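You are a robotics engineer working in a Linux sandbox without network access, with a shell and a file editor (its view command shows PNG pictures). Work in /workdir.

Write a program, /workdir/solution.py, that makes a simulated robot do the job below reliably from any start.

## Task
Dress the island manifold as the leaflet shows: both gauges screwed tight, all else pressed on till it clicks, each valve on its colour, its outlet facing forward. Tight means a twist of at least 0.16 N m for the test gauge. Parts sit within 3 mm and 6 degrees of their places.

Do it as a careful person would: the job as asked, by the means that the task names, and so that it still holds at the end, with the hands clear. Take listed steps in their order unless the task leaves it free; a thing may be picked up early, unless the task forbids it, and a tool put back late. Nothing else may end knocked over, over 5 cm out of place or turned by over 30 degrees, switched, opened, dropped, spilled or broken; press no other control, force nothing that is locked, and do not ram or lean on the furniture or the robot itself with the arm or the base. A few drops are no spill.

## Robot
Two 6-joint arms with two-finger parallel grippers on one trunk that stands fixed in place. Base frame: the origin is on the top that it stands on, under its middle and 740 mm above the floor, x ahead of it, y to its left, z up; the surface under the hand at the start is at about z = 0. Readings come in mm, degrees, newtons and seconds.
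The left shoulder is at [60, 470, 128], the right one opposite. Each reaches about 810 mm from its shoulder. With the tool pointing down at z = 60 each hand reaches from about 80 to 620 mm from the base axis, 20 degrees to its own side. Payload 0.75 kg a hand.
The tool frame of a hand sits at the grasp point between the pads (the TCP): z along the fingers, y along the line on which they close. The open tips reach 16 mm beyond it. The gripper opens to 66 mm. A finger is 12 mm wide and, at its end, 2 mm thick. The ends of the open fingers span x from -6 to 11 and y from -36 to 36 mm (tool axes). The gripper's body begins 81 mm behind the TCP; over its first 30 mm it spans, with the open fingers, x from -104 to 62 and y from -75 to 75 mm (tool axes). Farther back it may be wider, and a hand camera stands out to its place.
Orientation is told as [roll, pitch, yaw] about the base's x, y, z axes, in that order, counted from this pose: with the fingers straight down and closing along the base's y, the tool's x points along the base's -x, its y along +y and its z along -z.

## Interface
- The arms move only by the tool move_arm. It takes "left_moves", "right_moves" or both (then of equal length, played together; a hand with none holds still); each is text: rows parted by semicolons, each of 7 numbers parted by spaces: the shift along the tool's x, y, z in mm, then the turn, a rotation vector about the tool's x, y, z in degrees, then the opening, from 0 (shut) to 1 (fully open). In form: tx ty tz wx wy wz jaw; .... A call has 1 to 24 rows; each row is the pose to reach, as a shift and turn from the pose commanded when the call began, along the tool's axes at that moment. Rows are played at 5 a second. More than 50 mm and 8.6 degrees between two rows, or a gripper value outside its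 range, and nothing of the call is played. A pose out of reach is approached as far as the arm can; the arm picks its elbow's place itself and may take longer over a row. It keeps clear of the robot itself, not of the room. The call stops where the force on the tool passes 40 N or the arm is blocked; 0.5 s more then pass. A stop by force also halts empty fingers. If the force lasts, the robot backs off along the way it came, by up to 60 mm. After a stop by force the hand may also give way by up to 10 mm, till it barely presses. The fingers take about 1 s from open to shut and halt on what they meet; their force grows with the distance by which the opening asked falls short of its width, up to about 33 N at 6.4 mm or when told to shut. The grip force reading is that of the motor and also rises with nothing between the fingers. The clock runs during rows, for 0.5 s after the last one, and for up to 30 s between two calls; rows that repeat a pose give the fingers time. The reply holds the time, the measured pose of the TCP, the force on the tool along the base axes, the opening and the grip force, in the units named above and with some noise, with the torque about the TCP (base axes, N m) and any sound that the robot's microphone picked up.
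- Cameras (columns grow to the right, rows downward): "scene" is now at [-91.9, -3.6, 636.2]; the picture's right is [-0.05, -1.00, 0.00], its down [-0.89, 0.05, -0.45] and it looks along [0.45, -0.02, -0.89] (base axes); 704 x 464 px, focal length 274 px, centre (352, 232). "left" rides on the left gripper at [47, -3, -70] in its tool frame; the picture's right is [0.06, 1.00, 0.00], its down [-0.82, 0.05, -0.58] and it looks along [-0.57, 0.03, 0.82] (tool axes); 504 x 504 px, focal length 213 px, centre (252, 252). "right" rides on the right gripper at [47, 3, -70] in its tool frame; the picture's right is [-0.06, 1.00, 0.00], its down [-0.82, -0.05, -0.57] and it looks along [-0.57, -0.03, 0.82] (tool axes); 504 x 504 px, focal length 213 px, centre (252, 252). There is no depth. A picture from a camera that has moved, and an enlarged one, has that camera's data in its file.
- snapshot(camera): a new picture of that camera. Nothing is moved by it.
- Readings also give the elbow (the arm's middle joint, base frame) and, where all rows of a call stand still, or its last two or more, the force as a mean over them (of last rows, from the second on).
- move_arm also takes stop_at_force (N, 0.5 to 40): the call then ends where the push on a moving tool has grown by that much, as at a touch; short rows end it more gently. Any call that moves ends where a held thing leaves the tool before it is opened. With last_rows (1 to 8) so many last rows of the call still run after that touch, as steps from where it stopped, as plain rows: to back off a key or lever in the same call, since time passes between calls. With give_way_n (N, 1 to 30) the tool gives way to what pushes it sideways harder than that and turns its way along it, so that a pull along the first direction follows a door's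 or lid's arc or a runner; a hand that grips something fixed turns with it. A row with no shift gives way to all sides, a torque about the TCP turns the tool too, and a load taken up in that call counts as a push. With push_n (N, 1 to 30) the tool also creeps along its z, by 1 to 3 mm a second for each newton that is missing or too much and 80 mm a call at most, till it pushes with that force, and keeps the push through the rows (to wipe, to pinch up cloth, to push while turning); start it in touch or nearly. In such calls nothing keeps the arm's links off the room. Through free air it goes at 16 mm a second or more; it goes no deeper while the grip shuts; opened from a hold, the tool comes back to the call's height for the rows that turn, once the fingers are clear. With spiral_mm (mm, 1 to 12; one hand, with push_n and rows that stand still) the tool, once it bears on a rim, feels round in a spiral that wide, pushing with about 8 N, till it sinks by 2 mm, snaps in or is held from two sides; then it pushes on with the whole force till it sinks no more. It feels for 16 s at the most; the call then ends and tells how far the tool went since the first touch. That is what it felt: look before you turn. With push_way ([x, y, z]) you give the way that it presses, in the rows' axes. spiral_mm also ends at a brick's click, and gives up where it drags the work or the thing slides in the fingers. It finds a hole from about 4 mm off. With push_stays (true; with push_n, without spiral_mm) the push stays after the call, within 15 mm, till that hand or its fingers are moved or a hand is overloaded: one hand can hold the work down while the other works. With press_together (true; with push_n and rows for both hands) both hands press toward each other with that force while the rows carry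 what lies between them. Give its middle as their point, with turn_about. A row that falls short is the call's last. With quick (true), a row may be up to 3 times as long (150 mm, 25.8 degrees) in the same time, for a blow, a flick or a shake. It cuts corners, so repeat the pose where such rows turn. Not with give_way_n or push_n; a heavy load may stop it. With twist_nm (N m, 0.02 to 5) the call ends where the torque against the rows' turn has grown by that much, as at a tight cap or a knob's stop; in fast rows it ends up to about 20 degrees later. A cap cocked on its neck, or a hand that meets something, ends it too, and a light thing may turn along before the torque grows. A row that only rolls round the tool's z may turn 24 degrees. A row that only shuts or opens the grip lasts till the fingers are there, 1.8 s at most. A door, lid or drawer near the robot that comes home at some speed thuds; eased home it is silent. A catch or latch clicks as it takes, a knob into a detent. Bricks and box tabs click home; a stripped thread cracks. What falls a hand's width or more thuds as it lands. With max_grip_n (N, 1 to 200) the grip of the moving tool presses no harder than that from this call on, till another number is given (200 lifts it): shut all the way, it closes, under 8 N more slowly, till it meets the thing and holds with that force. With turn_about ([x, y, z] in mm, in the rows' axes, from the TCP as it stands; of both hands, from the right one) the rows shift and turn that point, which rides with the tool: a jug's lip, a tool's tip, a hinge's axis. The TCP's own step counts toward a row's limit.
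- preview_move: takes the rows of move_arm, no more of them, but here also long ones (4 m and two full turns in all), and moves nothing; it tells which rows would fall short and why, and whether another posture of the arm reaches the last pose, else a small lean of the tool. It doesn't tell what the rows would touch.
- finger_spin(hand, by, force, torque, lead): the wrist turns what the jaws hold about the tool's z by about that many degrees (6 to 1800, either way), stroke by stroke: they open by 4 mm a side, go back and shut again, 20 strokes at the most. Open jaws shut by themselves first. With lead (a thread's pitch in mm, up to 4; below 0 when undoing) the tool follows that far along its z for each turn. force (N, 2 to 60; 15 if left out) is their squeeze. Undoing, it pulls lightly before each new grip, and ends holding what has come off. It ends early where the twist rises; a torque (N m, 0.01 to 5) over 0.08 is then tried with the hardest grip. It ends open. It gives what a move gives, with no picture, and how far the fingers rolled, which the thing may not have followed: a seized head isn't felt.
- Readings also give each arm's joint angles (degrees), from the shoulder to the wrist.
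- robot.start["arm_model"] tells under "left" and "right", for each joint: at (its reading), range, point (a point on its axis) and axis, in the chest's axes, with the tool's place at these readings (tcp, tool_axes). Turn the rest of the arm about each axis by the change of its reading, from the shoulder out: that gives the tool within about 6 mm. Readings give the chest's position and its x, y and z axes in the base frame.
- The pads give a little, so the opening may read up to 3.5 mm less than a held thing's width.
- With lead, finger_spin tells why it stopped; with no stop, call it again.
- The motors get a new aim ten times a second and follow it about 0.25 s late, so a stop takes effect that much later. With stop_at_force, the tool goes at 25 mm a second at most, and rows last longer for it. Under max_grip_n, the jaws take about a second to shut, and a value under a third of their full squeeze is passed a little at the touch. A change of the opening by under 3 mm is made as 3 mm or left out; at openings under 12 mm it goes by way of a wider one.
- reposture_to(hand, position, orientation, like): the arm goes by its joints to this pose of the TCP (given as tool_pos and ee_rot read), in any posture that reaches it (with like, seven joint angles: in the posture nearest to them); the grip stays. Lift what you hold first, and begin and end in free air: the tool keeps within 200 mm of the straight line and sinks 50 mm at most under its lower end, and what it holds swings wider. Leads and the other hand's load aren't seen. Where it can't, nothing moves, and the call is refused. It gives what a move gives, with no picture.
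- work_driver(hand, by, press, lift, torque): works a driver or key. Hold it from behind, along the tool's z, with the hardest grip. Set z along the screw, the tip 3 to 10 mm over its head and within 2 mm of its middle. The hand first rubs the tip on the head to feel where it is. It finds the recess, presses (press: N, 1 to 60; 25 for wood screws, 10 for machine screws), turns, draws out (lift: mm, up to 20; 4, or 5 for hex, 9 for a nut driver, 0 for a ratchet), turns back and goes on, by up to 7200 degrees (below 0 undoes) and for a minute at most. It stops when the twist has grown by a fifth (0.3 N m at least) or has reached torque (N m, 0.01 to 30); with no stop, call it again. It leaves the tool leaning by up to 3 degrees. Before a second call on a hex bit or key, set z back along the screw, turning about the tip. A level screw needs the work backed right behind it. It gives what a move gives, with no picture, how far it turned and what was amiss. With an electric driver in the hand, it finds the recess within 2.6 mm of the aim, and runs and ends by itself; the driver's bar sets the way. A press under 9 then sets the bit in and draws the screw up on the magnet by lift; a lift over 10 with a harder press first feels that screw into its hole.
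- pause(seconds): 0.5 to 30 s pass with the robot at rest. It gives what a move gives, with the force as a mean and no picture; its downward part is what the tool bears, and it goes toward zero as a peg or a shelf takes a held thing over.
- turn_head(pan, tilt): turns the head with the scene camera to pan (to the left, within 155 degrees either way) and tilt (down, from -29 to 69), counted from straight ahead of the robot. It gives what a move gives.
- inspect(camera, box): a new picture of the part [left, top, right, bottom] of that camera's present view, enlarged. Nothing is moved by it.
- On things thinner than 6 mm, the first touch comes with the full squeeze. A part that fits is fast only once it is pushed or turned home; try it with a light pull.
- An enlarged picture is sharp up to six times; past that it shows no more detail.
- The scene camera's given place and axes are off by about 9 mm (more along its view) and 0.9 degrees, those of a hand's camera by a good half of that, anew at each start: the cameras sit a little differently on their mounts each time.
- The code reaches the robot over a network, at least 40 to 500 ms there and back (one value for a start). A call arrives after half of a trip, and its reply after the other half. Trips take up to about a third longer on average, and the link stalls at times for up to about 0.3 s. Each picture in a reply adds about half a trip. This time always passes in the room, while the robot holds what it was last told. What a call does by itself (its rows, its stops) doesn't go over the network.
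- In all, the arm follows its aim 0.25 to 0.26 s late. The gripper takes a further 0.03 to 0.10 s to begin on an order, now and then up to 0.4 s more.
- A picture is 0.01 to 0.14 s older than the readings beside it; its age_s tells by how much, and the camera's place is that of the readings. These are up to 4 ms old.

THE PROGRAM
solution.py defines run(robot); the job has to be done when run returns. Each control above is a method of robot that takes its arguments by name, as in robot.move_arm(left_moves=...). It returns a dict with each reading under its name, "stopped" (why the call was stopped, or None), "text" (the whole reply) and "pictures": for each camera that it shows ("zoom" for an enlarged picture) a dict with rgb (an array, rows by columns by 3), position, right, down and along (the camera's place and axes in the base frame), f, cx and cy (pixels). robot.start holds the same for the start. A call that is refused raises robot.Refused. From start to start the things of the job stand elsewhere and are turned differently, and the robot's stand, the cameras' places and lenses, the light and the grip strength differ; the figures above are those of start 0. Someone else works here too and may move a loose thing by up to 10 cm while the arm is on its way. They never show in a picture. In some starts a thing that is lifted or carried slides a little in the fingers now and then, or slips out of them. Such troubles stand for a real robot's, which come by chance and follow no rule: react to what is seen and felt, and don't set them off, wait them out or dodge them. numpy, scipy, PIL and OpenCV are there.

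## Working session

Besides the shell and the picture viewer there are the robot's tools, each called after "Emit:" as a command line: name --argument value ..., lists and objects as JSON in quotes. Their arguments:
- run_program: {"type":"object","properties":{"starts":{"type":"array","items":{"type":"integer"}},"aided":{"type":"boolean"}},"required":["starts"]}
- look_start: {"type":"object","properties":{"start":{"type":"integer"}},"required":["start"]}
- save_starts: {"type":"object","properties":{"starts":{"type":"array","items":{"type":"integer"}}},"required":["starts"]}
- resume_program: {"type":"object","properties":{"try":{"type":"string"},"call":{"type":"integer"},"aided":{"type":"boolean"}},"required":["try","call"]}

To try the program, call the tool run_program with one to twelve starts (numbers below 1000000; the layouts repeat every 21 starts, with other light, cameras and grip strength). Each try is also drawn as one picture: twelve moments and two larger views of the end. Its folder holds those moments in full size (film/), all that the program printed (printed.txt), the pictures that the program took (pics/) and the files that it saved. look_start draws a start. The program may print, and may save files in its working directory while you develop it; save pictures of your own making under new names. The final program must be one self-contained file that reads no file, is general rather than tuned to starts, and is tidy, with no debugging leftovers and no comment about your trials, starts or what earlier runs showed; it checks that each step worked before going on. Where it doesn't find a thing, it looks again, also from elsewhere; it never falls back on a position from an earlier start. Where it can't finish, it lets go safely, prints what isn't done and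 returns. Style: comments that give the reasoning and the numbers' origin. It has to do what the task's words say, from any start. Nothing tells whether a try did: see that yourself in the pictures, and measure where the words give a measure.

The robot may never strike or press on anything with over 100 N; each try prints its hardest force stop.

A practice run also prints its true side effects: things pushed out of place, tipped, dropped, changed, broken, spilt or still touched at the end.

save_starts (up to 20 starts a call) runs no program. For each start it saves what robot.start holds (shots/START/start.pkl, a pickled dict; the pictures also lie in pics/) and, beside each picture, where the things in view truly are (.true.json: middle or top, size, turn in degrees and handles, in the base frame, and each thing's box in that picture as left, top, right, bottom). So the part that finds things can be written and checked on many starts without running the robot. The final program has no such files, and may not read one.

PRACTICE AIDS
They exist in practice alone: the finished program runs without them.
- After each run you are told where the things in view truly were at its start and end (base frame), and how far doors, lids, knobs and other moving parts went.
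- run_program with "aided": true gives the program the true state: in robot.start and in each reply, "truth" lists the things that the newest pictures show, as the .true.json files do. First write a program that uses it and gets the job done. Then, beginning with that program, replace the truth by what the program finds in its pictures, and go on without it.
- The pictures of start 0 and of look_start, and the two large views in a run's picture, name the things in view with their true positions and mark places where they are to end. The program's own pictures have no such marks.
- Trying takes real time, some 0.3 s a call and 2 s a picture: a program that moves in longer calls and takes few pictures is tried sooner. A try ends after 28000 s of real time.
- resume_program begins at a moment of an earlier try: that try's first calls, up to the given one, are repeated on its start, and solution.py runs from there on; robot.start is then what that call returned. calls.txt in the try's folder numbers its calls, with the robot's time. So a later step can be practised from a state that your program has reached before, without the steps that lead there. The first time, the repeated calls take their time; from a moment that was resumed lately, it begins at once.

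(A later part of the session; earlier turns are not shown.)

Emit:
run_program --starts '[1]' --aided true

```text
start 1: the program ran to its end; ended at 18 s after 12 calls; force stops 0; side effects: none; picture: runs/004_start1/film.png
truly, at the start (base frame, mm): red banded valve middle [492.0, 306.0, 12.0], turned 138.0 degrees; red handwheel middle [308.0, -407.0, 10.0], turned 106.0 degrees; yellow banded valve middle [109.0, 72.0, 12.0], turned -152.0 degrees; red handwheel middle [202.0, -132.0, 10.0], turned -115.0 degrees; blue banded valve middle [211.0, 272.0, 12.0], turned -1.0 degrees; blue handwheel middle [390.0, -431.0, 10.0], turned 19.0 degrees; green banded valve middle [484.0, 417.0, 12.0], turned 165.0 degrees; blue handwheel middle [133.0, -150.0, 10.0], turned 148.0 degrees; white banded valve middle [198.0, 149.0, 12.0], turned 0.0 degrees; blue handwheel middle [369.0, -250.0, 10.0], turned -172.0 degrees; test gauge middle [163.0, -358.0, 25.0], turned -107.0 degrees; water hammer arrester middle [465.0, 231.0, 12.0], turned -36.0 degrees; red supply pipe middle [376.0, 363.0, 61.0], turned -104.0 degrees; test gauge middle [454.0, -252.0, 25.0], turned -157.0 degrees; water hammer arrester middle [361.0, -346.0, 13.0], turned 178.0 degrees; blue supply pipe middle [362.0, 308.0, 61.0], turned -104.0 degrees
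truly, at the end (base frame, mm): red banded valve middle [492.0, 306.0, 12.0], turned 138.0 degrees; red handwheel middle [308.0, -407.0, 10.0], turned 106.0 degrees; yellow banded valve middle [109.0, 72.0, 12.0], turned -152.0 degrees; red handwheel middle [202.0, -132.0, 10.0], turned -115.0 degrees; blue banded valve middle [211.0, 272.0, 12.0], turned -1.0 degrees; blue handwheel middle [390.0, -431.0, 10.0], turned 19.0 degrees; green banded valve middle [484.0, 417.0, 12.0], turned 165.0 degrees; blue handwheel middle [133.0, -150.0, 10.0], turned 148.0 degrees; white banded valve middle [198.0, 149.0, 12.0], turned 0.0 degrees; blue handwheel middle [369.0, -250.0, 10.0], turned -172.0 degrees; test gauge middle [163.0, -358.0, 25.0], turned -107.0 degrees; water hammer arrester middle [465.0, 231.0, 12.0], turned -36.0 degrees; red supply pipe middle [376.0, 363.0, 61.0], turned -104.0 degrees; test gauge middle [454.0, -252.0, 25.0], turned -157.0 degrees; water hammer arrester middle [361.0, -346.0, 13.0], turned 178.0 degrees; blue supply pipe middle [362.0, 308.0, 61.0], turned -104.0 degrees
48.8, 398.0]
right joints allow a turn about the tool's z of: [30.0, -310.0]
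chest position: [-0.1, -0.0, 127.9]
chest axes: [[1.0, 0.0, 0.0], [0.0, 1.0, 0.0], [0.0, 0.0, 1.0]]
head pan, tilt: [-0.1, 59.9]
[{'name': 'red banded valve', 'centre': [492.0, 306.0, 12.0], 'size': [27.0, 42.0, 64.0], 'yaw': 138.0, 'tilt': 93, 'foot_top_z': [-6.0, 30.0]}, {'name': 'red handwheel', 'centre': [308.0, -407.0, 10.0], 'size': [34.0, 34.0, 19.0], 'yaw': 106.0, 'tilt': 0, 'foot_top_z': [0.0, 19.0]}, {'name': 'yellow banded valve', 'centre': [109.0, 72.0, 12.0], 'size': [27.0, 42.0, 64.0], 'yaw': -152.0, 'tilt': 93, 'foot_top_z': [-6.0, 30.0]}, {'name': 'red handwheel', 'centre': [202.0, -132.0, 10.0], 'size': [34.0, 34.0, 19.0], 'yaw': -115.0, 'tilt': 0, 'foot_top_z': [0.0, 19.0]}, {'name': 'blue banded valve', 'centre': [211.0, 272.0, 12.0], 'size': [27.0, 42.0, 64.0], 'yaw': -1.0, 'tilt': 93, 'foot_top_z': [-6.0, 30.0]}, {'name': 'blue handwheel', 'centre': [390.0, -431.0, 10.0], 'size': [34.0, 34.0, 19.0], 'yaw': 19.0, 'tilt': 0, 'foot_top_z': [0.0, 19.0]}, {'name': 'green banded valve', 'centre': [484.0, 417.0, 12.0], 'size': [27.0, 42.0, 64.0], 'yaw': 165.0, 'tilt': 93, 'foot_top_z': [-6.0, 30.0]}, {'name': 'blue handwheel', 'centre': [133.0, -150.0, 10.0], 'size': [34.0, 34.0, 19.0], 'yaw': 148.0, 'tilt': 0, 'foot_top_z': [0.0, 19.0]}, {'name': 'white banded valve', 'centre': [198.0, 149.0, 12.0], 'size': [27.0, 42.0, 64.0], 'yaw': 0.0, 'tilt': 93, 'foot_top_z': [-6.0, 30.0]}, {'name': 'blue handwheel', 'centre': [369.0, -250.0, 10.0], 'size': [34.0, 34.0, 19.0], 'yaw': -172.0, 'tilt': 0, 'foot_top_z': [0.0, 19.0]}, {'name': 'test gauge', 'centre': [163.0, -358.0, 25.0], 'size': [51.0, 51.0, 50.0], 'yaw': -107.0, 'tilt': 0, 'foot_top_z': [0.0, 50.0]}, {'name': 'water hammer arrester', 'centre': [465.0, 231.0, 12.0], 'size': [27.0, 27.0, 93.0], 'yaw': -36.0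, 'tilt': 92, 'foot_top_z': [-6.0, 31.0]}, {'name': 'red supply pipe', 'centre': [376.0, 363.0, 61.0], 'size': [22.0, 22.0, 110.0], 'yaw': -104.0, 'tilt': 0, 'foot_top_z': [6.0, 116.0]}, {'name': 'test gauge', 'centre': [454.0, -252.0, 25.0], 'size': [51.0, 51.0, 50.0], 'yaw': -157.0, 'tilt': 0, 'foot_top_z': [0.0, 50.0]}, {'name': 'water hammer arrester', 'centre': [361.0, -346.0, 13.0], 'size': [27.0, 27.0, 93.0], 'yaw': 178.0, 'tilt': 92, 'foot_top_z': [-3.0, 28.0]}, {'name': 'blue supply pipe', 'centre': [362.0, 308.0, 61.0], 'size': [22.0, 22.0, 110.0], 'yaw': -104.0, 'tilt': 0, 'foot_top_z': [6.0, 116.0]}]
```

```bash
cd /workdir; grep -v "^left\|^chest\|^head\|^\[{" runs/004_start1/printed.txt | cut -c1-420; ls runs/004_start1/pics; cat runs/004_start1/calls.txt | cut -c1-150
```

```text
== move real 0.82 [] ['stopped', 'text', 'time', 'left_tool_pos', 'left_ee_rot', 'left_force', 'left_wrist_torque', 'left_finger_gap', 'left_gripper_force', 'left_joint angles', 'left_elbow', 'right_tool_pos', 'right_ee_rot', 'right_force', 'right_wrist_torque', 'right_finger_gap', 'right_gripper_force', 'right_joint angles', 'right_elbow', "right joints allow a turn about the tool's z of", 'chest position', 'chest a
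time: 1.3
right_tool_pos: [300.9, -469.7, 265.1]
right_ee_rot: [-0.1, 1.3, 0.0]
right_force: [7.7, 0.6, 4.8]
right_wrist_torque: [0.09, 0.24, -0.03]
right_finger_gap: 66.0
right_gripper_force: 0.1
right_joint angles: [0.1, -21.1, 0.0, 104.3, -0.1, 98.1, 0.1]
right_elbow: [8.0, -470.1, 428.9]
right joints allow a turn about the tool's z of: [170.0, -170.0]
<class 'dict'> {}
9.298324584960938e-06
== pause real 0.94 [] ['stopped', 'text', 'time', 'left_tool_pos', 'left_ee_rot', 'left_force', 'left_mean force', 'left_wrist_torque', 'left_finger_gap', 'left_gripper_force', 'left_joint angles', 'left_elbow', 'right_tool_pos', 'right_ee_rot', 'right_force', 'right_mean force', 'right_wrist_torque', 'right_finger_gap', 'right_gripper_force', 'right_joint angles', 'right_elbow', 'chest position', 'chest axes', 'head
time: 3.0
right_tool_pos: [300.7, -469.8, 264.6]
right_ee_rot: [-0.1, 1.3, 0.0]
right_force: [7.3, 0.7, 5.5]
right_mean force: [7.3, 0.67, 5.17]
right_wrist_torque: [0.07, 0.27, -0.02]
right_finger_gap: 66.0
right_gripper_force: 0.0
right_joint angles: [0.1, -21.2, 0.0, 104.4, -0.1, 98.0, 0.1]
right_elbow: [6.9, -470.0, 429.0]
== snap real 0.72 ['right'] ['stopped', 'text', 'taken', 'pictures']
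taken
== insp real 0.66 ['zoom'] ['stopped', 'text', '2.52 times; it has an f, cx and cy of its own', 'pictures']
2.52 times; it has an f, cx and cy of its own
{'position': array([ 255.8, -468. ,  334.6]), 'right': array([ 0.0598,  0.9982, -0.0013]), 'down': array([ 0.8292, -0.049 ,  0.5568]), 'along': array([ 0.5558, -0.0344, -0.8307]), 'f': 536.5, 'cx': 383.0, 'cy': 383.0, 'age_s': 0.014, 'rgb': (504, 504, 3)}
== insp real 0.62 ['zoom'] ['stopped', 'text', '1.68 times; it has an f, cx and cy of its own', 'pictures']
1.68 times; it has an f, cx and cy of its own
{'position': array([ 255.8, -468. ,  334.6]), 'right': array([ 0.0598,  0.9982, -0.0013]), 'down': array([ 0.8292, -0.049 ,  0.5568]), 'along': array([ 0.5558, -0.0344, -0.8307]), 'f': 357.7, 'cx': 255.4, 'cy': 423.4, 'age_s': 0.017, 'rgb': (504, 504, 3)}
== prev real 0.30 [] ['stopped', 'text', 'right hand would fall short', 'pictures']
right hand would fall short: row 3 (row 3: the arm is stretched; short by 591.0 mm and 0.0 degrees; no clear posture reaches the last pose from here)
== rep real 1.23 [] ['stopped', 'text', 'time', 'left_tool_pos', 'left_ee_rot', 'left_force', 'left_wrist_torque', 'left_finger_gap', 'left_gripper_force', 'left_joint angles', 'left_elbow', 'right_tool_pos', 'right_ee_rot', 'right_force', 'right_wrist_torque', 'right_finger_gap', 'right_gripper_force', 'right_joint angles', 'right_elbow', 'chest position', 'chest axes', 'head pan, tilt', 'pictures']
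time: 6.5
right_tool_pos: [298.5, -102.3, 213.6]
right_ee_rot: [-1.2, 0.9, 0.1]
right_force: [-6.4, -10.4, -4.1]
right_wrist_torque: [-0.17, 0.06, 0.05]
right_finger_gap: 66.0
right_gripper_force: 0.1
right_joint angles: [57.0, 16.8, 0.0, 70.3, 0.1, 94.4, 56.8]
right_elbow: [138.1, -349.1, 397.9]
== move real 1.21 [] ['stopped', 'text', 'time', 'left_tool_pos', 'left_ee_rot', 'left_force', 'left_mean force', 'left_wrist_torque', 'left_finger_gap', 'left_gripper_force', 'left_joint angles', 'left_elbow', 'right_tool_pos', 'right_ee_rot', 'right_force', 'right_mean force', 'right_wrist_torque', 'right_finger_gap', 'right_gripper_force', 'right_joint angles', 'right_elbow', "right joints allow a turn about the t
time: 8.4
right_tool_pos: [299.1, -101.0, 213.6]
right_ee_rot: [-0.9, 0.7, 0.1]
right_force: [-2.2, -3.5, -1.9]
right_mean force: [-3.02, -4.68, -1.5]
right_wrist_torque: [-0.03, 0.03, 0.02]
right_finger_gap: 0.0
right_gripper_force: 23.6
right_joint angles: [57.0, 16.9, 0.0, 70.2, 0.2, 94.1, 56.8]
right_elbow: [139.0, -348.8, 398.0]
right joints allow a turn about the tool's z of: [110.0, -230.0]
== move real 1.54 [] ['stopped', 'text', 'time', 'left_tool_pos', 'left_ee_rot', 'left_force', 'left_wrist_torque', 'left_finger_gap', 'left_gripper_force', 'left_joint angles', 'left_elbow', 'right_tool_pos', 'right_ee_rot', 'right_force', 'right_wrist_torque', 'right_finger_gap', 'right_gripper_force', 'right_joint angles', 'right_elbow', "right joints allow a turn about the tool's z of", 'chest position', 'chest a
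time: 11.2
right_tool_pos: [299.2, -100.9, 213.6]
right_ee_rot: [-0.9, -0.7, -79.7]
right_force: [-2.4, -2.3, -1.3]
right_wrist_torque: [-0.09, 0.01, 0.01]
right_finger_gap: 33.0
right_gripper_force: 0.0
right_joint angles: [57.0, 16.9, 0.0, 70.2, 0.2, 94.1, 136.6]
right_elbow: [139.0, -348.8, 398.0]
right joints allow a turn about the tool's z of: [30.0, -310.0]
== head real 0.72 [] ['stopped', 'text', 'time', 'left_tool_pos', 'left_ee_rot', 'left_force', 'left_wrist_torque', 'left_finger_gap', 'left_gripper_force', 'left_joint angles', 'left_elbow', 'right_tool_pos', 'right_ee_rot', 'right_force', 'right_wrist_torque', 'right_finger_gap', 'right_gripper_force', 'right_joint angles', 'right_elbow', 'chest position', 'chest axes', 'head pan, tilt', 'pictures']
time: 12.5
right_tool_pos: [299.2, -100.9, 213.6]
right_ee_rot: [-0.9, -0.7, -79.7]
right_force: [-2.2, -2.3, -1.1]
right_wrist_torque: [-0.06, 0.0, 0.04]
right_finger_gap: 33.0
right_gripper_force: 0.1
right_joint angles: [57.0, 16.9, 0.0, 70.2, 0.2, 94.1, 136.6]
right_elbow: [139.0, -348.8, 398.0]
== spin real 2.01 [] ['stopped', 'text', 'time', 'left_tool_pos', 'left_ee_rot', 'left_force', 'left_mean force', 'left_wrist_torque', 'left_finger_gap', 'left_gripper_force', 'left_joint angles', 'left_elbow', 'right_tool_pos', 'right_ee_rot', 'right_force', 'right_mean force', 'right_wrist_torque', 'right_finger_gap', 'right_gripper_force', 'right_joint angles', 'right_elbow', 'chest position', 'chest axes', 'head 
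time: 16.0
right_tool_pos: [300.0, -100.4, 213.2]
right_ee_rot: [-0.7, -0.7, -80.1]
right_force: [-0.4, -0.3, 0.2]
right_mean force: [-0.29, -0.51, 0.4]
right_wrist_torque: [-0.11, -0.05, -0.05]
right_finger_gap: 0.0
right_gripper_force: 26.2
right_joint angles: [57.0, 16.9, 0.0, 70.2, 0.0, 93.9, 137.0]
right_elbow: [139.0, -348.8, 398.0]
fingers rolled: 0.0
strokes: 0
stopped: the jaws are shut, and hold nothing
== move real 1.09 [] ['stopped', 'text', 'time', 'left_tool_pos', 'left_ee_rot', 'left_force', 'left_mean force', 'left_wrist_torque', 'left_finger_gap', 'left_gripper_force', 'left_joint angles', 'left_elbow', 'right_tool_pos', 'right_ee_rot', 'right_force', 'right_mean force', 'right_wrist_torque', 'right_finger_gap', 'right_gripper_force', 'right_joint angles', 'right_elbow', "right joints allow a turn about the t
time: 17.9
right_tool_pos: [300.0, -100.3, 213.1]
right_ee_rot: [-0.7, -0.7, -80.1]
right_force: [-0.4, -0.9, 0.0]
right_mean force: [-0.19, -0.51, 0.63]
right_wrist_torque: [-0.13, -0.03, 0.01]
right_finger_gap: 66.0
right_gripper_force: 0.0
right_joint angles: [57.0, 16.9, 0.0, 70.2, 0.0, 93.9, 137.0]
right_elbow: [139.0, -348.8, 398.0]
right joints allow a turn about the tool's z of: [30.0, -310.0]
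000_left.json
000_left.png
000_right.json
000_right.png
000_scene.json
000_scene.png
003_right.json
003_right.png
004_zoom.json
004_zoom.png
005_zoom.json
005_zoom.png
1 1.3 s move_arm
2 3.0 s pause
3 3.3 s snapshot
4 3.7 s inspect
5 4.0 s inspect
6 4.4 s preview_move
7 6.5 s reposture_to
8 8.4 s move_arm
9 11.2 s move_arm
10 12.5 s turn_head
11 16.0 s finger_spin
12 17.9 s move_arm
```

```bash
mkdir -p /workdir/dev && cd /workdir
cat > dev/lib0.py <<'EOF'
import numpy as np, pickle, time
from scipy.spatial.transform import Rotation as Rot
rad=np.radians; deg=np.degrees
def rx(a): c,s=np.cos(rad(a)),np.sin(rad(a)); return np.array([[1,0,0],[0,c,-s],[0,s,c]])
def ry(a): c,s=np.cos(rad(a)),np.sin(rad(a)); return np.array([[c,0,s],[0,1,0],[-s,0,c]])
def rz(a): c,s=np.cos(rad(a)),np.sin(rad(a)); return np.array([[c,-s,0],[s,c,0],[0,0,1]])
DOWN=np.diag([-1.,1,-1])
M=np.array([[0,0,1.],[0,1,0],[-1,0,0]])
def T(R=None,p=(0,0,0)):
    t=np.eye(4); t[:3,3]=p
    if R is not None: t[:3,:3]=R
    return t
def inv(t): return T(t[:3,:3].T,-t[:3,:3].T@t[:3,3])
def rv(R): return deg(Rot.from_matrix(R).as_rotvec())
def ex(v): return Rot.from_rotvec(rad(np.asarray(v,float))).as_matrix()
def rpy(a): return rz(a[2])@ry(a[1])@rx(a[0])@DOWN
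def to_rpy(R): return Rot.from_matrix(R@DOWN).as_euler('xyz',degrees=True)
SG={'left':-1,'right':1}
SH={'left':np.array([60,470,128.]),'right':np.array([60,-470,128.])}
LO=np.array([-175,-104,2,-175,-105,-175.]); HI=np.array([175,70,178,175,126,175.])
def fk(h,q):
    s=SG[h]; R=rz(s*q[0])@ry(q[1]); e=SH[h]+R@[60,0,300]
    R=R@ry(q[2]-90); w=e+R@[300,0,0]
    R=R@rx(s*q[3])@ry(q[4])@rx(s*q[5])@M
    return T(R,w+200*R[:,2])
def ik(h,t):
    s=SG[h]; R=t[:3,:3]; w=t[:3,3]-200*R[:,2]-SH[h]
    q1=deg(np.arctan2(w[1],w[0])); r=np.hypot(w[0],w[1]); d=np.hypot(r,w[2]); a=np.hypot(60,300)
    if d>a+300-1e-6: return None
    up=deg(np.arctan2(w[2],r))+deg(np.arccos((a*a+d*d-9e4)/(2*a*d)))
    q2=90-up-deg(np.arctan2(60,300))
    q3=180-deg(np.arccos((a*a+9e4-d*d)/(2*a*300)))+deg(np.arctan2(60,300))
    W=(rz(q1)@ry(q2+q3-90)).T@R@M.T
    q5=deg(np.arccos(np.clip(W[0,0],-1,1))); q4=deg(np.arctan2(W[1,0],-W[2,0])); q6=deg(np.arctan2(W[0,1],W[0,2]))
    return np.array([s*q1,q2,q3,s*q4,q5,s*q6])
def q6(r,h): q=r[h+'_joint angles']; return np.array([q[0],q[1],q[3],q[4],q[5],q[6]])
def pose(r,h): return T(rpy(r[h+'_ee_rot']),r[h+'_tool_pos'])
def campose(p): return T(np.array([p['right'],p['down'],p['along']]).T,p['position'])
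class Bot:
    def __init__(s,robot):
        s.r=robot; s.last=robot.start; s.log=[]; s.n=0
        s.cmd={h:pose(robot.start,h) for h in SG}; s.jaw={h:1. for h in SG}
    def call(s,name,tag='',**k):
        r=getattr(s.r,name)(**k); s.n+=1
        if 'time' in r: s.last=r
        e={a:b for a,b in r.items() if a!='pictures'}
        e['pics']={c:{a:b for a,b in p.items() if a!='rgb'} for c,p in r.get('pictures',{}).items()}
        e.update(n=s.n,name=name,args=k,tag=tag,cmd={h:s.cmd[h].copy() for h in SG},state={a:b for a,b in s.last.items() if a not in('pictures','truth','text')})
        s.log.append(e); return r
    def save(s): pickle.dump(s.log,open('log.pkl','wb'))
    def rep(s,h,t):
        q=ik(h,t); s.call('reposture_to',hand=h,position=[float(x) for x in t[:3,3]],orientation=[float(x) for x in to_rpy(t[:3,:3])],like=[float(x) for x in (q[0],q[1],0,*q[2:])]); s.cmd[h]=t.copy()
    def move(s,h,t=None,jaw=None,step=30,hold=0,**k):
        if t is None: t=s.cmd[h]
        if jaw is not None: s.jaw[h]=jaw
        d=inv(s.cmd[h])@t; w=rv(d[:3,:3]); n=int(max(1,np.ceil(np.linalg.norm(d[:3,3])/step),np.ceil(np.linalg.norm(w)/8)))
        rows=[' '.join('%.3f'%x for x in (*(d[:3,3]*min(1,i/n)),*(w*min(1,i/n)),s.jaw[h])) for i in range(1,n+1+hold)]
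        s.cmd[h]=t.copy()
        return s.call('move_arm',**{h+'_moves':';'.join(rows)},**k)
def look_pose(target,dist,yaw,tilt=0,roll=0):
    R=rz(yaw)@ry(-tilt)@rx(roll)@DOWN
    cam=np.asarray(target)-dist*(R@[-0.57,0,0.82])
    return T(R,cam-R@[47,0,-70])
EOF
cat > dev/e1.py <<'EOF'
def run(robot):
    b=Bot(robot); rng=np.random.default_rng(0)
    b.call('inspect',tag='man',camera='scene',box=[215,165,425,280])
    b.call('inspect',tag='man',camera='scene',box=[215,175,332,265])
    b.call('inspect',tag='man',camera='scene',box=[310,165,427,255])
    for h in ('left','right'):
        s=SG[h]; home=b.cmd[h].copy(); k=0
        while k<22:
            tgt=np.array([340+rng.uniform(-30,30),20-s*rng.uniform(0,90),50])
            t=look_pose(tgt,rng.uniform(200,300),rng.uniform(-180,180),rng.uniform(-30,15),rng.uniform(-20,20))
            q=ik(h,t)
            if q is None or (q<LO+8).any() or (q>HI-8).any() or q[2]<25 or q[4]<25: continue
            c=np.array([[x,y,-81,1] for x in(-104,62) for y in(-75,75)]+[[0,0,16,1]])@t.T
            if c[:,2].min()<150 or c[:,0].max()>480 or c[:,0].min()<100: continue
            try: b.rep(h,t)
            except robot.Refused as e: print(e); continue
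            b.call('pause',seconds=1.5)
            b.call('snapshot',tag='cal',camera=h); k+=1
        b.rep(h,home)
    b.save()
EOF
cat dev/lib0.py dev/e1.py > solution.py; python3 -c "
import sys; sys.path.insert(0,'dev')
from lib0 import *
for s in (0,1,2):
  d=pickle.load(open(f'shots/{s}/start.pkl','rb'))
  for h in SG:
    q=q6(d,h); t=fk(h,q); p=pose(d,h); e=inv(p)@t
    print(np.round(e[:3,3],2),np.round(rv(e[:3,:3]),2),np.round(ik(h,p)-q,2), np.round((inv(p)@campose(d['pictures'][h]))[:3].ravel(),3), d['pictures'][h]['f'])
"
```

```text
[-0.06 -0.14  0.46] [0.02 0.06 0.1 ] [ 0.01 -0.05 -0.04 -0.05  0.04  0.11] [ 6.0000e-02 -8.1600e-01 -5.7500e-01  4.6950e+01  9.9800e-01  4.9000e-02
  3.5000e-02 -2.6720e+00 -1.0000e-03 -5.7600e-01  8.1700e-01 -6.9758e+01] 212.9
[-0.1   0.54  0.81] [-0.01  0.05 -0.1 ] [-0.01 -0.1   0.01 -0.05  0.07  0.07] [-6.0000e-02 -8.1700e-01 -5.7400e-01  4.7404e+01  9.9800e-01 -5.0000e-02
 -3.3000e-02  3.6550e+00 -2.0000e-03 -5.7500e-01  8.1800e-01 -6.9373e+01] 212.9
[-0.32 -0.22  0.55] [-0.01  0.01  0.09] [-0.02 -0.07 -0.03  0.    0.09  0.07] [ 6.1000e-02 -8.1600e-01 -5.7500e-01  4.7670e+01  9.9800e-01  4.9000e-02
  3.5000e-02 -3.2950e+00 -0.0000e+00 -5.7600e-01  8.1800e-01 -6.9666e+01] 212.9
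[-0.13  0.32  0.26] [ 0.   0.1 -0.1] [-0.08 -0.07  0.01  0.   -0.04  0.02] [-5.8000e-02 -8.1700e-01 -5.7400e-01  4.6347e+01  9.9800e-01 -4.8000e-02
 -3.3000e-02  1.6210e+00 -0.0000e+00 -5.7500e-01  8.1800e-01 -6.8839e+01] 212.9
[-0.84 -0.17  0.12] [-0.01 -0.01 -0.01] [ 0.06 -0.14  0.14  0.01  0.01  0.05] [ 5.9000e-02 -8.1600e-01 -5.7400e-01  4.7505e+01  9.9800e-01  4.9000e-02
  3.3000e-02 -2.8730e+00  1.0000e-03 -5.7500e-01  8.1800e-01 -6.9816e+01] 212.9
[-0.54  0.11  0.21] [-0.05  0.    0.07] [ 0.06 -0.05  0.05 -0.03  0.04 -0.02] [-6.2000e-02 -8.1600e-01 -5.7500e-01  4.7292e+01  9.9800e-01 -4.9000e-02
 -3.7000e-02  1.6800e+00  2.0000e-03 -5.7600e-01  8.1800e-01 -6.9120e+01] 212.9
```

Emit:
run_program --starts '[1]'

```text
start 1: the program ran to its end; ended at 222 s after 137 calls; force stops 0; side effects: none; picture: runs/005_start1/film.png
truly, at the start (base frame, mm): red banded valve middle [492.0, 306.0, 12.0], turned 138.0 degrees; red handwheel middle [308.0, -407.0, 10.0], turned 106.0 degrees; yellow banded valve middle [109.0, 72.0, 12.0], turned -152.0 degrees; red handwheel middle [202.0, -132.0, 10.0], turned -115.0 degrees; blue banded valve middle [211.0, 272.0, 12.0], turned -1.0 degrees; blue handwheel middle [390.0, -431.0, 10.0], turned 19.0 degrees; green banded valve middle [484.0, 417.0, 12.0], turned 165.0 degrees; blue handwheel middle [133.0, -150.0, 10.0], turned 148.0 degrees; white banded valve middle [198.0, 149.0, 12.0], turned 0.0 degrees; blue handwheel middle [369.0, -250.0, 10.0], turned -172.0 degrees; test gauge middle [163.0, -358.0, 25.0], turned -107.0 degrees; water hammer arrester middle [465.0, 231.0, 12.0], turned -36.0 degrees; red supply pipe middle [376.0, 363.0, 61.0], turned -104.0 degrees; test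 gauge middle [454.0, -252.0, 25.0], turned -157.0 degrees; water hammer arrester middle [361.0, -346.0, 13.0], turned 178.0 degrees; blue supply pipe middle [362.0, 308.0, 61.0], turned -104.0 degrees
truly, at the end (base frame, mm): red banded valve middle [492.0, 306.0, 12.0], turned 138.0 degrees; red handwheel middle [308.0, -407.0, 10.0], turned 106.0 degrees; yellow banded valve middle [109.0, 72.0, 12.0], turned -152.0 degrees; red handwheel middle [202.0, -132.0, 10.0], turned -115.0 degrees; blue banded valve middle [211.0, 272.0, 12.0], turned -1.0 degrees; blue handwheel middle [390.0, -431.0, 10.0], turned 19.0 degrees; green banded valve middle [484.0, 417.0, 12.0], turned 165.0 degrees; blue handwheel middle [133.0, -150.0, 10.0], turned 148.0 degrees; white banded valve middle [198.0, 149.0, 12.0], turned 0.0 degrees; blue handwheel middle [369.0, -250.0, 10.0], turned -172.0 degrees; test gauge middle [163.0, -358.0, 25.0], turned -107.0 degrees; water hammer arrester middle [465.0, 231.0, 12.0], turned -36.0 degrees; red supply pipe middle [376.0, 363.0, 61.0], turned -104.0 degrees; test gauge middle [454.0, -252.0, 25.0], turned -157.0 degrees; water hammer arrester middle [361.0, -346.0, 13.0], turned 178.0 degrees; blue supply pipe middle [362.0, 308.0, 61.0], turned -104.0 degrees
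```

```bash
cd /workdir; ls runs/005_start1 ; cat > dev/tools.py <<'EOF'
import pickle, glob, numpy as np, os
from PIL import Image, ImageDraw
def load(run):
    d=glob.glob(f'/workdir/runs/{run:03d}_*')[0] if isinstance(run,int) else run
    L=pickle.load(open(d+'/log.pkl','rb'))
    for e in L:
        for c,p in e['pics'].items(): p['file']=f"{d}/pics/{e['n']:03d}_{c}.png"
    return L
def pics(L,tag=None):
    out=[]
    for e in L:
        for c,p in e['pics'].items():
            if tag is None or e['tag']==tag:
                p['rgb']=np.array(Image.open(p['file']).convert('RGB')); p['e']=e; out.append(p)
    return out
def sheet(ims,name,cols=3,size=None,labels=None):
    ims=[Image.open(i).convert('RGB') if isinstance(i,str) else (Image.fromarray(i) if isinstance(i,np.ndarray) else i) for i in ims]
    if size: ims=[i.resize((size,round(i.height*size/i.width)),Image.LANCZOS) for i in ims]
    w=max(i.width for i in ims); h=max(i.height for i in ims)
    W=Image.new('RGB',(w*cols,h*((len(ims)+cols-1)//cols)))
    for k,i in enumerate(ims):
        W.paste(i,((k%cols)*w,(k//cols)*h)); ImageDraw.Draw(W).text(((k%cols)*w+3,(k//cols)*h+3),str(labels[k] if labels else k),fill='yellow')
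    W.save('/workdir/pics/'+name+'.png')
EOF
cd dev; python3 -c "
from tools import *
L=load(5); P=pics(L,'cal')
sheet([p['rgb'] for p in P[0:3]+P[22:25]],'a',3)
P=pics(L,'man')
sheet([p['rgb'] for p in P[1:]],'b',2)
"
```

```text
calls.txt
film
film.png
log.pkl
pics
printed.txt
solution.pyTraceback (most recent call last):
  File "<string>", line 3, in <module>
    L=load(5); P=pics(L,'cal')
                 ~~~~^^^^^^^^^
  File "/workdir/dev/tools.py", line 14, in pics
    p['rgb']=np.array(Image.open(p['file']).convert('RGB')); p['e']=e; out.append(p)
                      ~~~~~~~~~~^^^^^^^^^^^
    fp = builtins.open(filename, "rb")
FileNotFoundError: [Errno 2] No such file or directory: '/workdir/runs/005_start1/pics/009_left.png'
```

View /workdir/pics/a.png

```text
The path /workdir/pics/a.png does not exist. Please provide a valid path.
```

View /workdir/pics/b.png

```text
The path /workdir/pics/b.png does not exist. Please provide a valid path.
```

```bash
cd /workdir; ls runs/005_start1/pics | grep png | tr '\n' ' '; head -20 runs/005_start1/calls.txt; cat runs/005_start1/printed.txt | head
```

```text
000_left.png 000_right.png 000_scene.png 001_zoom.png 002_zoom.png 003_zoom.png 006_left.png 010_left.png 014_left.png 018_left.png 022_left.png 026_left.png 030_left.png 034_left.png 037_left.png 041_left.png 045_left.png 048_left.png 052_left.png 056_left.png 059_left.png 063_left.png 067_left.png 071_left.png 075_left.png 078_left.png 082_left.png 086_left.png 091_right.png 095_right.png 098_right.png 102_right.png 105_right.png 109_right.png 112_right.png 116_right.png 120_right.png 123_right.png 127_right.png 130_right.png 133_right.png 137_right.png 140_right.png 144_right.png 147_right.png 151_right.png 154_right.png 158_right.png 161_right.png 164_right.png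 1 0.2 s inspect
2 0.6 s inspect
3 1.0 s inspect
4 2.5 s reposture_to
5 4.8 s pause
6 5.1 s snapshot
7 6.9 s reposture_to
8 9.2 s pause
9 9.4 s snapshot
10 12.4 s reposture_to
11 14.7 s pause
12 15.0 s snapshot
13 18.4 s reposture_to
14 20.7 s pause
15 20.9 s snapshot
16 23.8 s reposture_to
17 26.1 s pause
18 26.3 s snapshot
19 29.9 s reposture_to
20 32.2 s pause
```

```bash
cd /workdir/dev; python3 - <<'EOF'
s=open('tools.py').read()
s=s.replace("""    for e in L:
        for c,p in e['pics'].items(): p['file']=f"{d}/pics/{e['n']:03d}_{c}.png"
""","""    fs=sorted([f for f in glob.glob(d+'/pics/*.png') if int(os.path.basename(f).split('_')[0])>0],key=lambda f:int(os.path.basename(f).split('_')[0])); k=0
    for e in L:
        for c,p in e['pics'].items(): p['file']=fs[k]; k+=1
""")
open('tools.py','w').write(s)
EOF
python3 -c "
from tools import *
L=load(5); P=pics(L,'cal')
sheet([p['rgb'] for p in P[0:3]+P[22:25]],'a',3)
P=pics(L,'man')
sheet([p['rgb'] for p in P[1:]],'b',2)
"
```

```text
(no output)
```

View /workdir/pics/a.png

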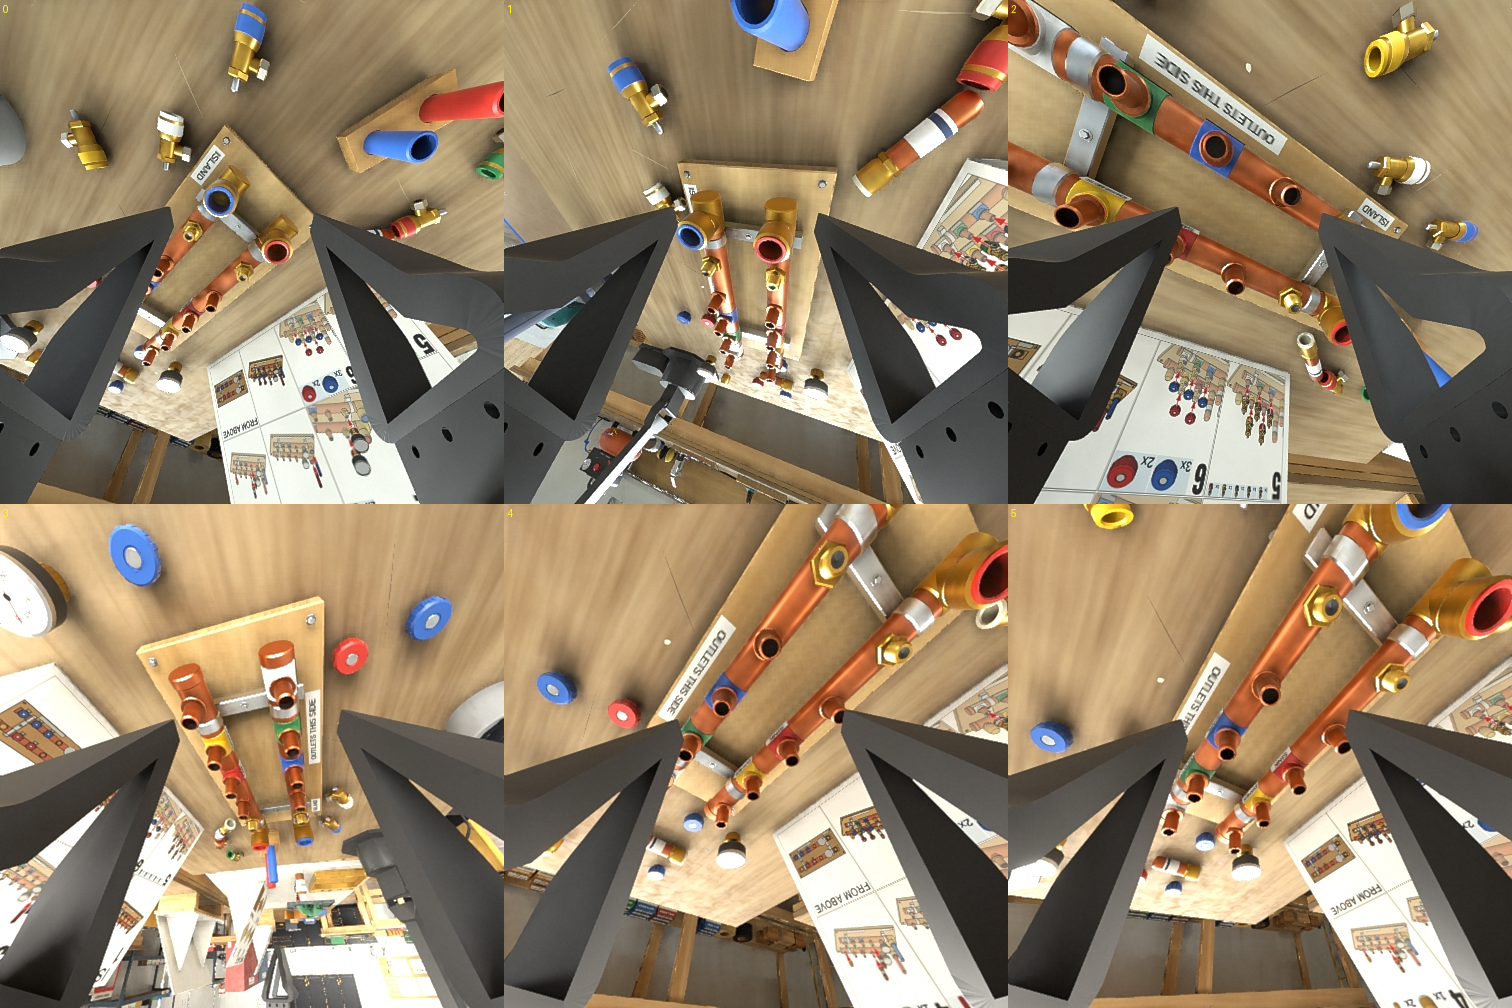

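View /workdir/pics/b.png

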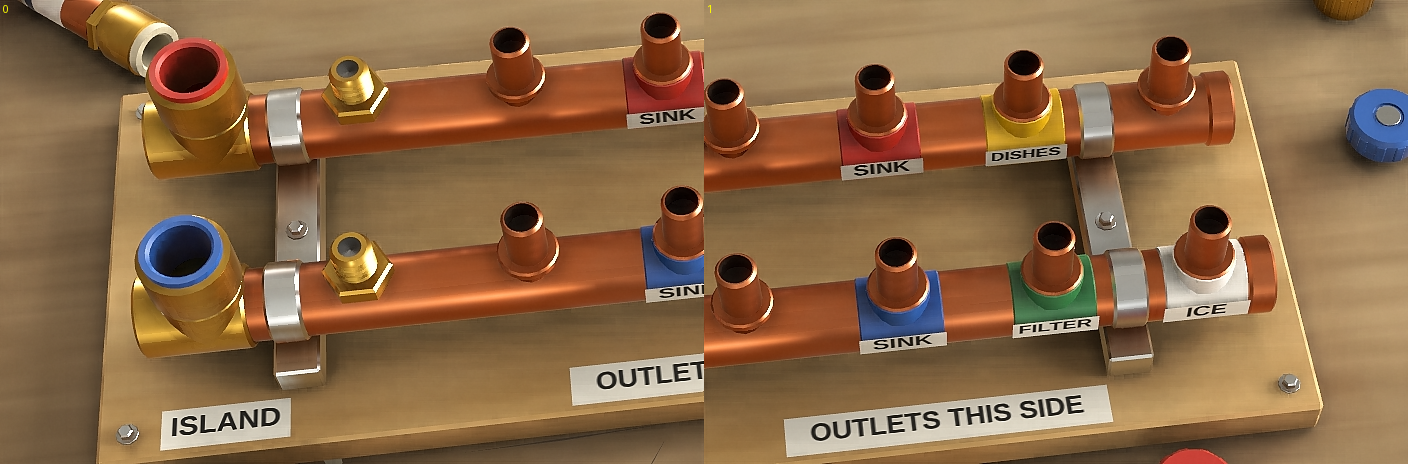

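```bash
cd /workdir/dev; cat > ba0.py <<'EOF'
from lib0 import *; from tools import *
from scipy.optimize import least_squares
np.set_printoptions(suppress=True,precision=2,linewidth=160)
L=load(5); C=pics(L,'cal'); S=pics(L,'man')
obs=[(C[1],dict(eF=(187,236),eB=(266,249),cFL=(175,163),cBL=(334,172))),
(C[22],dict(F4=(286,190),B4=(191,218),cBR=(136,141),cFR=(323,93),F3=(291,247),B3=(214,259),eF=(304,337),eB=(261,343))),
(C[23],dict(F1=(265,143),nF=(331,58),nB=(397,149),F2=(218,204),B2=(288,254))),
(C[2],dict(F3=(104,77),F2=(208,149),F1=(283,196),B3=(58,215),B1=(227,286),nB=(288,306))),
(C[0],dict(eF=(219,201),eB=(279,251),cFL=(226,125),nF=(189,233),nB=(243,273))),
(S[1],dict(eB=(188,69),eF=(179,250),nB=(348,68),nF=(349,243),B1=(510,39),F1=(521,216),B2=(659,25),F2=(681,199),cBL=(122,96),l1=(164,412),l2=(290,398),l3=(291,436),l4=(161,450),s1=(127,433))),
(S[2],dict(B2=(170,76),B3=(319,62),B4=(467,48),F2=(192,250),F3=(350,235),F4=(507,217),cFR=(618,408),cBR=(533,62),o1=(80,419),o2=(402,386),o3=(409,421),o4=(82,456),s2=(585,382)))]
names='X Y W a ye yn y1 y2 y3 y4 ze zn zs bx0 bx1 by0 by1 zb'.split()
x0=[340,20,0,45,160,100,40,-20,-80,-140,80,70,75,-90,70,-180,190,15]
def pt(v,k):
    d=dict(zip(names,v)); s=-1 if 'F' in k else 1
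    if k[0]=='e': p=[s*d['a'],d['ye'],d['ze']]
    elif k[0]=='n': p=[s*d['a'],d['yn'],d['zn']]
    elif k[0]=='c': p=[d['bx0'] if s<0 else d['bx1'],d['by1'] if 'L' in k else d['by0'],d['zb']]
    else: p=[s*d['a'],d['y'+k[1]],d['zs']]
    return rz(d['W'])@p+[d['X'],d['Y'],0]
def res(v):
    r=[]
    for i,(p,o) in enumerate(obs):
        c=campose(p)
        if i<5: e=v[18+6*i:24+6*i]; c=c@T(ex(e[3:]),e[:3]); r+=list(e[:3]/10)+list(e[3:]/3)
        for k,u in o.items():
            if k[0] in 'los': continue
            q=inv(c)@[*pt(v,k),1]; r+=list(q[:2]/q[2]*p['f']+[p['cx'],p['cy']]-u)
    r.append(v[15]+v[16])
    return np.array(r)
s=least_squares(res,x0+[0]*30); print(dict(zip(names,np.round(s.x[:18],1).tolist()))); print(s.x[18:].reshape(5,6)); print(np.std(s.fun))
v=s.x; Tm=T(rz(v[2]),[v[0],v[1],0])
def bp(p,u,z):
    c=inv(Tm)@campose(p); d=c[:3,:3]@[(u[0]-p['cx'])/p['f'],(u[1]-p['cy'])/p['f'],1]; return c[:3,3]+d*(z-c[2,3])/d[2]
for p,o in obs[5:]:
    for k,u in o.items():
        if k[0] in 'los': print(k,bp(p,u,v[17]))
print(S[1]['f'],inv(Tm)@campose(S[1]))
EOF
python3 ba0.py
```

```text
{'X': 321.8, 'Y': 12.1, 'W': 0.5, 'a': 40.5, 'ye': 145.5, 'yn': 87.0, 'y1': 24.0, 'y2': -33.6, 'y3': -91.6, 'y4': -149.5, 'ze': 96.0, 'zn': 88.2, 'zs': 95.9, 'bx0': -86.1, 'bx1': 87.2, 'by0': -193.2, 'by1': 193.2, 'zb': 25.6}
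[[ 3.48  8.06 -1.78  2.49  1.16  0.14]
 [-4.2  17.02 16.99  2.01  0.54 -3.13]
 [ 2.43 -0.28  4.06 -1.24  0.84 -1.34]
 [-1.51 -1.53 -1.79 -4.38  2.26 -1.31]
 [ 5.77  4.13 -5.61 -1.46  2.1   1.48]]
0.9481557387219123
l1 [-66.57 169.    25.62]
l2 [-66.31 121.49  25.62]
l3 [-82.66 120.95  25.62]
l4 [-82.66 169.39  25.62]
s1 [-73.9  182.47  25.62]
o1 [-65.97  14.47  25.62]
o2 [ -66.51 -111.17   25.62]
o3 [ -82.17 -111.39   25.62]
o4 [-82.1   14.81  25.62]
s2 [ -73.37 -182.39   25.62]
1817.4 [[  -0.12   -0.85    0.51 -408.17]
 [  -0.99    0.1    -0.06  -16.48]
 [   0.     -0.51   -0.86  641.7 ]
 [   0.      0.      0.      1.  ]]
```

```bash
cd /workdir; cat > dev/e2.py <<'EOF'
def view(b,h,tgt,dist,yaw,tilt,tag,box=None,up=14,zmin=60):
    # target is put above the picture's middle, clear of the fingers
    R=rz(yaw)@ry(-tilt)@DOWN
    a=ry(up)@np.array([-0.57,0,0.82]); cam=np.asarray(tgt,float)-dist*(R@a); t=T(R,cam-R@[47,0,-70])
    q=ik(h,t)
    c=np.array([[x,y,-81,1] for x in(-104,62) for y in(-75,75)]+[[0,36,16,1],[0,-36,16,1]])@t.T
    if q is None or (q<LO+3).any() or (q>HI-3).any() or c[:,2].min()<zmin: print('skip',tag,yaw,tilt,q,c[:,2].min()); return
    hi=t.copy(); hi[2,3]=max(230,t[2,3])
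    try:
        b.rep(h,hi if ik(h,hi) is not None else t); b.move(h,t)
    except b.r.Refused as e: print(tag,e); return
    b.call('pause',seconds=1)
    b.call('snapshot',tag=tag+'_full',camera=h)
    if box: b.call('inspect',tag=tag,camera=h,box=box)
    if ik(h,hi) is not None: b.move(h,hi)
def run(robot):
    b=Bot(robot)
    B=[172,115,332,275]; B2=[142,85,362,305]
    for h in SG:
        for j in (1,.75,.5,.25,0,1):
            b.move(h,jaw=j,hold=4); b.call('snapshot',tag='jaw',camera=h)
    home={h:b.cmd[h].copy() for h in SG}
    h='left'
    for yaw,tilt in ((-120,-20),(-30,-20),(60,-10),(150,-10),(-75,20)): view(b,h,[211,272,13],160,yaw,tilt,'valve',B)
    for yaw,tilt in ((-60,-10),(-120,-10),(30,-20)): view(b,h,[200,149,13],160,yaw,tilt,'wvalve',B)
    for yaw,tilt in ((-20,10),(-80,10),(-130,-10),(170,-15)): view(b,h,[369,335,60],260,yaw,tilt,'pipes',B2,zmin=135)
    for yaw,tilt in ((-10,35),(-40,40),(-80,30)): view(b,h,[322,120,70],230,yaw,tilt,'side',B2,zmin=125)
    b.rep(h,home[h])
    h='right'
    for yaw,tilt in ((90,-20),(0,-10),(180,-10),(45,20)): view(b,h,[361,-346,13],180,yaw,tilt,'arr',B2,zmin=70)
    for yaw,tilt in ((90,-20),(40,20),(20,35)): view(b,h,[454,-252,25],180,yaw,tilt,'gauge',B,zmin=70)
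    for yaw,tilt in ((90,-20),(40,10),(0,30)): view(b,h,[390,-431,10],150,yaw,tilt,'wheel',B,zmin=45)
    for yaw,tilt in ((-100,-20),(-60,10),(-80,30)): view(b,h,[195,-425,15],170,yaw,tilt,'cap',B,zmin=70)
    for yaw,tilt in ((10,35),(40,40),(80,35)): view(b,h,[322,-90,70],230,yaw,tilt,'side',B2,zmin=115)
    # gripper seen from the head
    for yaw in (0,90):
        b.rep(h,T(rz(yaw)@ry(-30)@DOWN if yaw==0 else rz(60)@ry(-30)@DOWN@rz(-60-90),[250,-50,250])); b.call('pause',seconds=1); b.call('snapshot',tag='grip',camera='scene')
    b.save()
EOF
cat dev/lib0.py dev/e2.py > solution.py
```

```text
(no output)
```

Emit:
run_program --starts '[1]'

```text
start 1: the program ran to its end; ended at 279 s after 217 calls; force stops 0; side effects: none; picture: runs/006_start1/film.png
truly, at the start (base frame, mm): red banded valve middle [492.0, 306.0, 12.0], turned 138.0 degrees; red handwheel middle [308.0, -407.0, 10.0], turned 106.0 degrees; yellow banded valve middle [109.0, 72.0, 12.0], turned -152.0 degrees; red handwheel middle [202.0, -132.0, 10.0], turned -115.0 degrees; blue banded valve middle [211.0, 272.0, 12.0], turned -1.0 degrees; blue handwheel middle [390.0, -431.0, 10.0], turned 19.0 degrees; green banded valve middle [484.0, 417.0, 12.0], turned 165.0 degrees; blue handwheel middle [133.0, -150.0, 10.0], turned 148.0 degrees; white banded valve middle [198.0, 149.0, 12.0], turned 0.0 degrees; blue handwheel middle [369.0, -250.0, 10.0], turned -172.0 degrees; test gauge middle [163.0, -358.0, 25.0], turned -107.0 degrees; water hammer arrester middle [465.0, 231.0, 12.0], turned -36.0 degrees; red supply pipe middle [376.0, 363.0, 61.0], turned -104.0 degrees; test gauge middle [454.0, -252.0, 25.0], turned -157.0 degrees; water hammer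 arrester middle [361.0, -346.0, 13.0], turned 178.0 degrees; blue supply pipe middle [362.0, 308.0, 61.0], turned -104.0 degrees
truly, at the end (base frame, mm): red banded valve middle [492.0, 306.0, 12.0], turned 138.0 degrees; red handwheel middle [308.0, -407.0, 10.0], turned 106.0 degrees; yellow banded valve middle [109.0, 72.0, 12.0], turned -152.0 degrees; red handwheel middle [202.0, -132.0, 10.0], turned -115.0 degrees; blue banded valve middle [211.0, 272.0, 12.0], turned -1.0 degrees; blue handwheel middle [390.0, -431.0, 10.0], turned 19.0 degrees; green banded valve middle [484.0, 417.0, 12.0], turned 165.0 degrees; blue handwheel middle [133.0, -150.0, 10.0], turned 148.0 degrees; white banded valve middle [198.0, 149.0, 12.0], turned 0.0 degrees; blue handwheel middle [369.0, -250.0, 10.0], turned -172.0 degrees; test gauge middle [163.0, -358.0, 25.0], turned -107.0 degrees; water hammer arrester middle [465.0, 231.0, 12.0], turned -36.0 degrees; red supply pipe middle [376.0, 363.0, 61.0], turned -104.0 degrees; test gauge middle [454.0, -252.0, 25.0], turned -157.0 degrees; water hammer arrester middle [361.0, -346.0, 13.0], turned 178.0 degrees; blue supply pipe middle [362.0, 308.0, 61.0], turned -104.0 degrees
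```

```bash
cd /workdir/dev; cat ../runs/006_start1/printed.txt; python3 -c "
from tools import *
L=load(6)
sheet([p['rgb'] for p in pics(L,'valve')+pics(L,'wvalve')][:6],'a',3)
sheet([p['rgb'] for p in pics(L,'arr')[:2]+pics(L,'gauge')[1:]+pics(L,'wheel')[2:]+pics(L,'cap')[-1:]],'b',3)
sheet([p['rgb'] for p in pics(L,'side')[:6]],'c',3)
"
```

```text
(no output)
```

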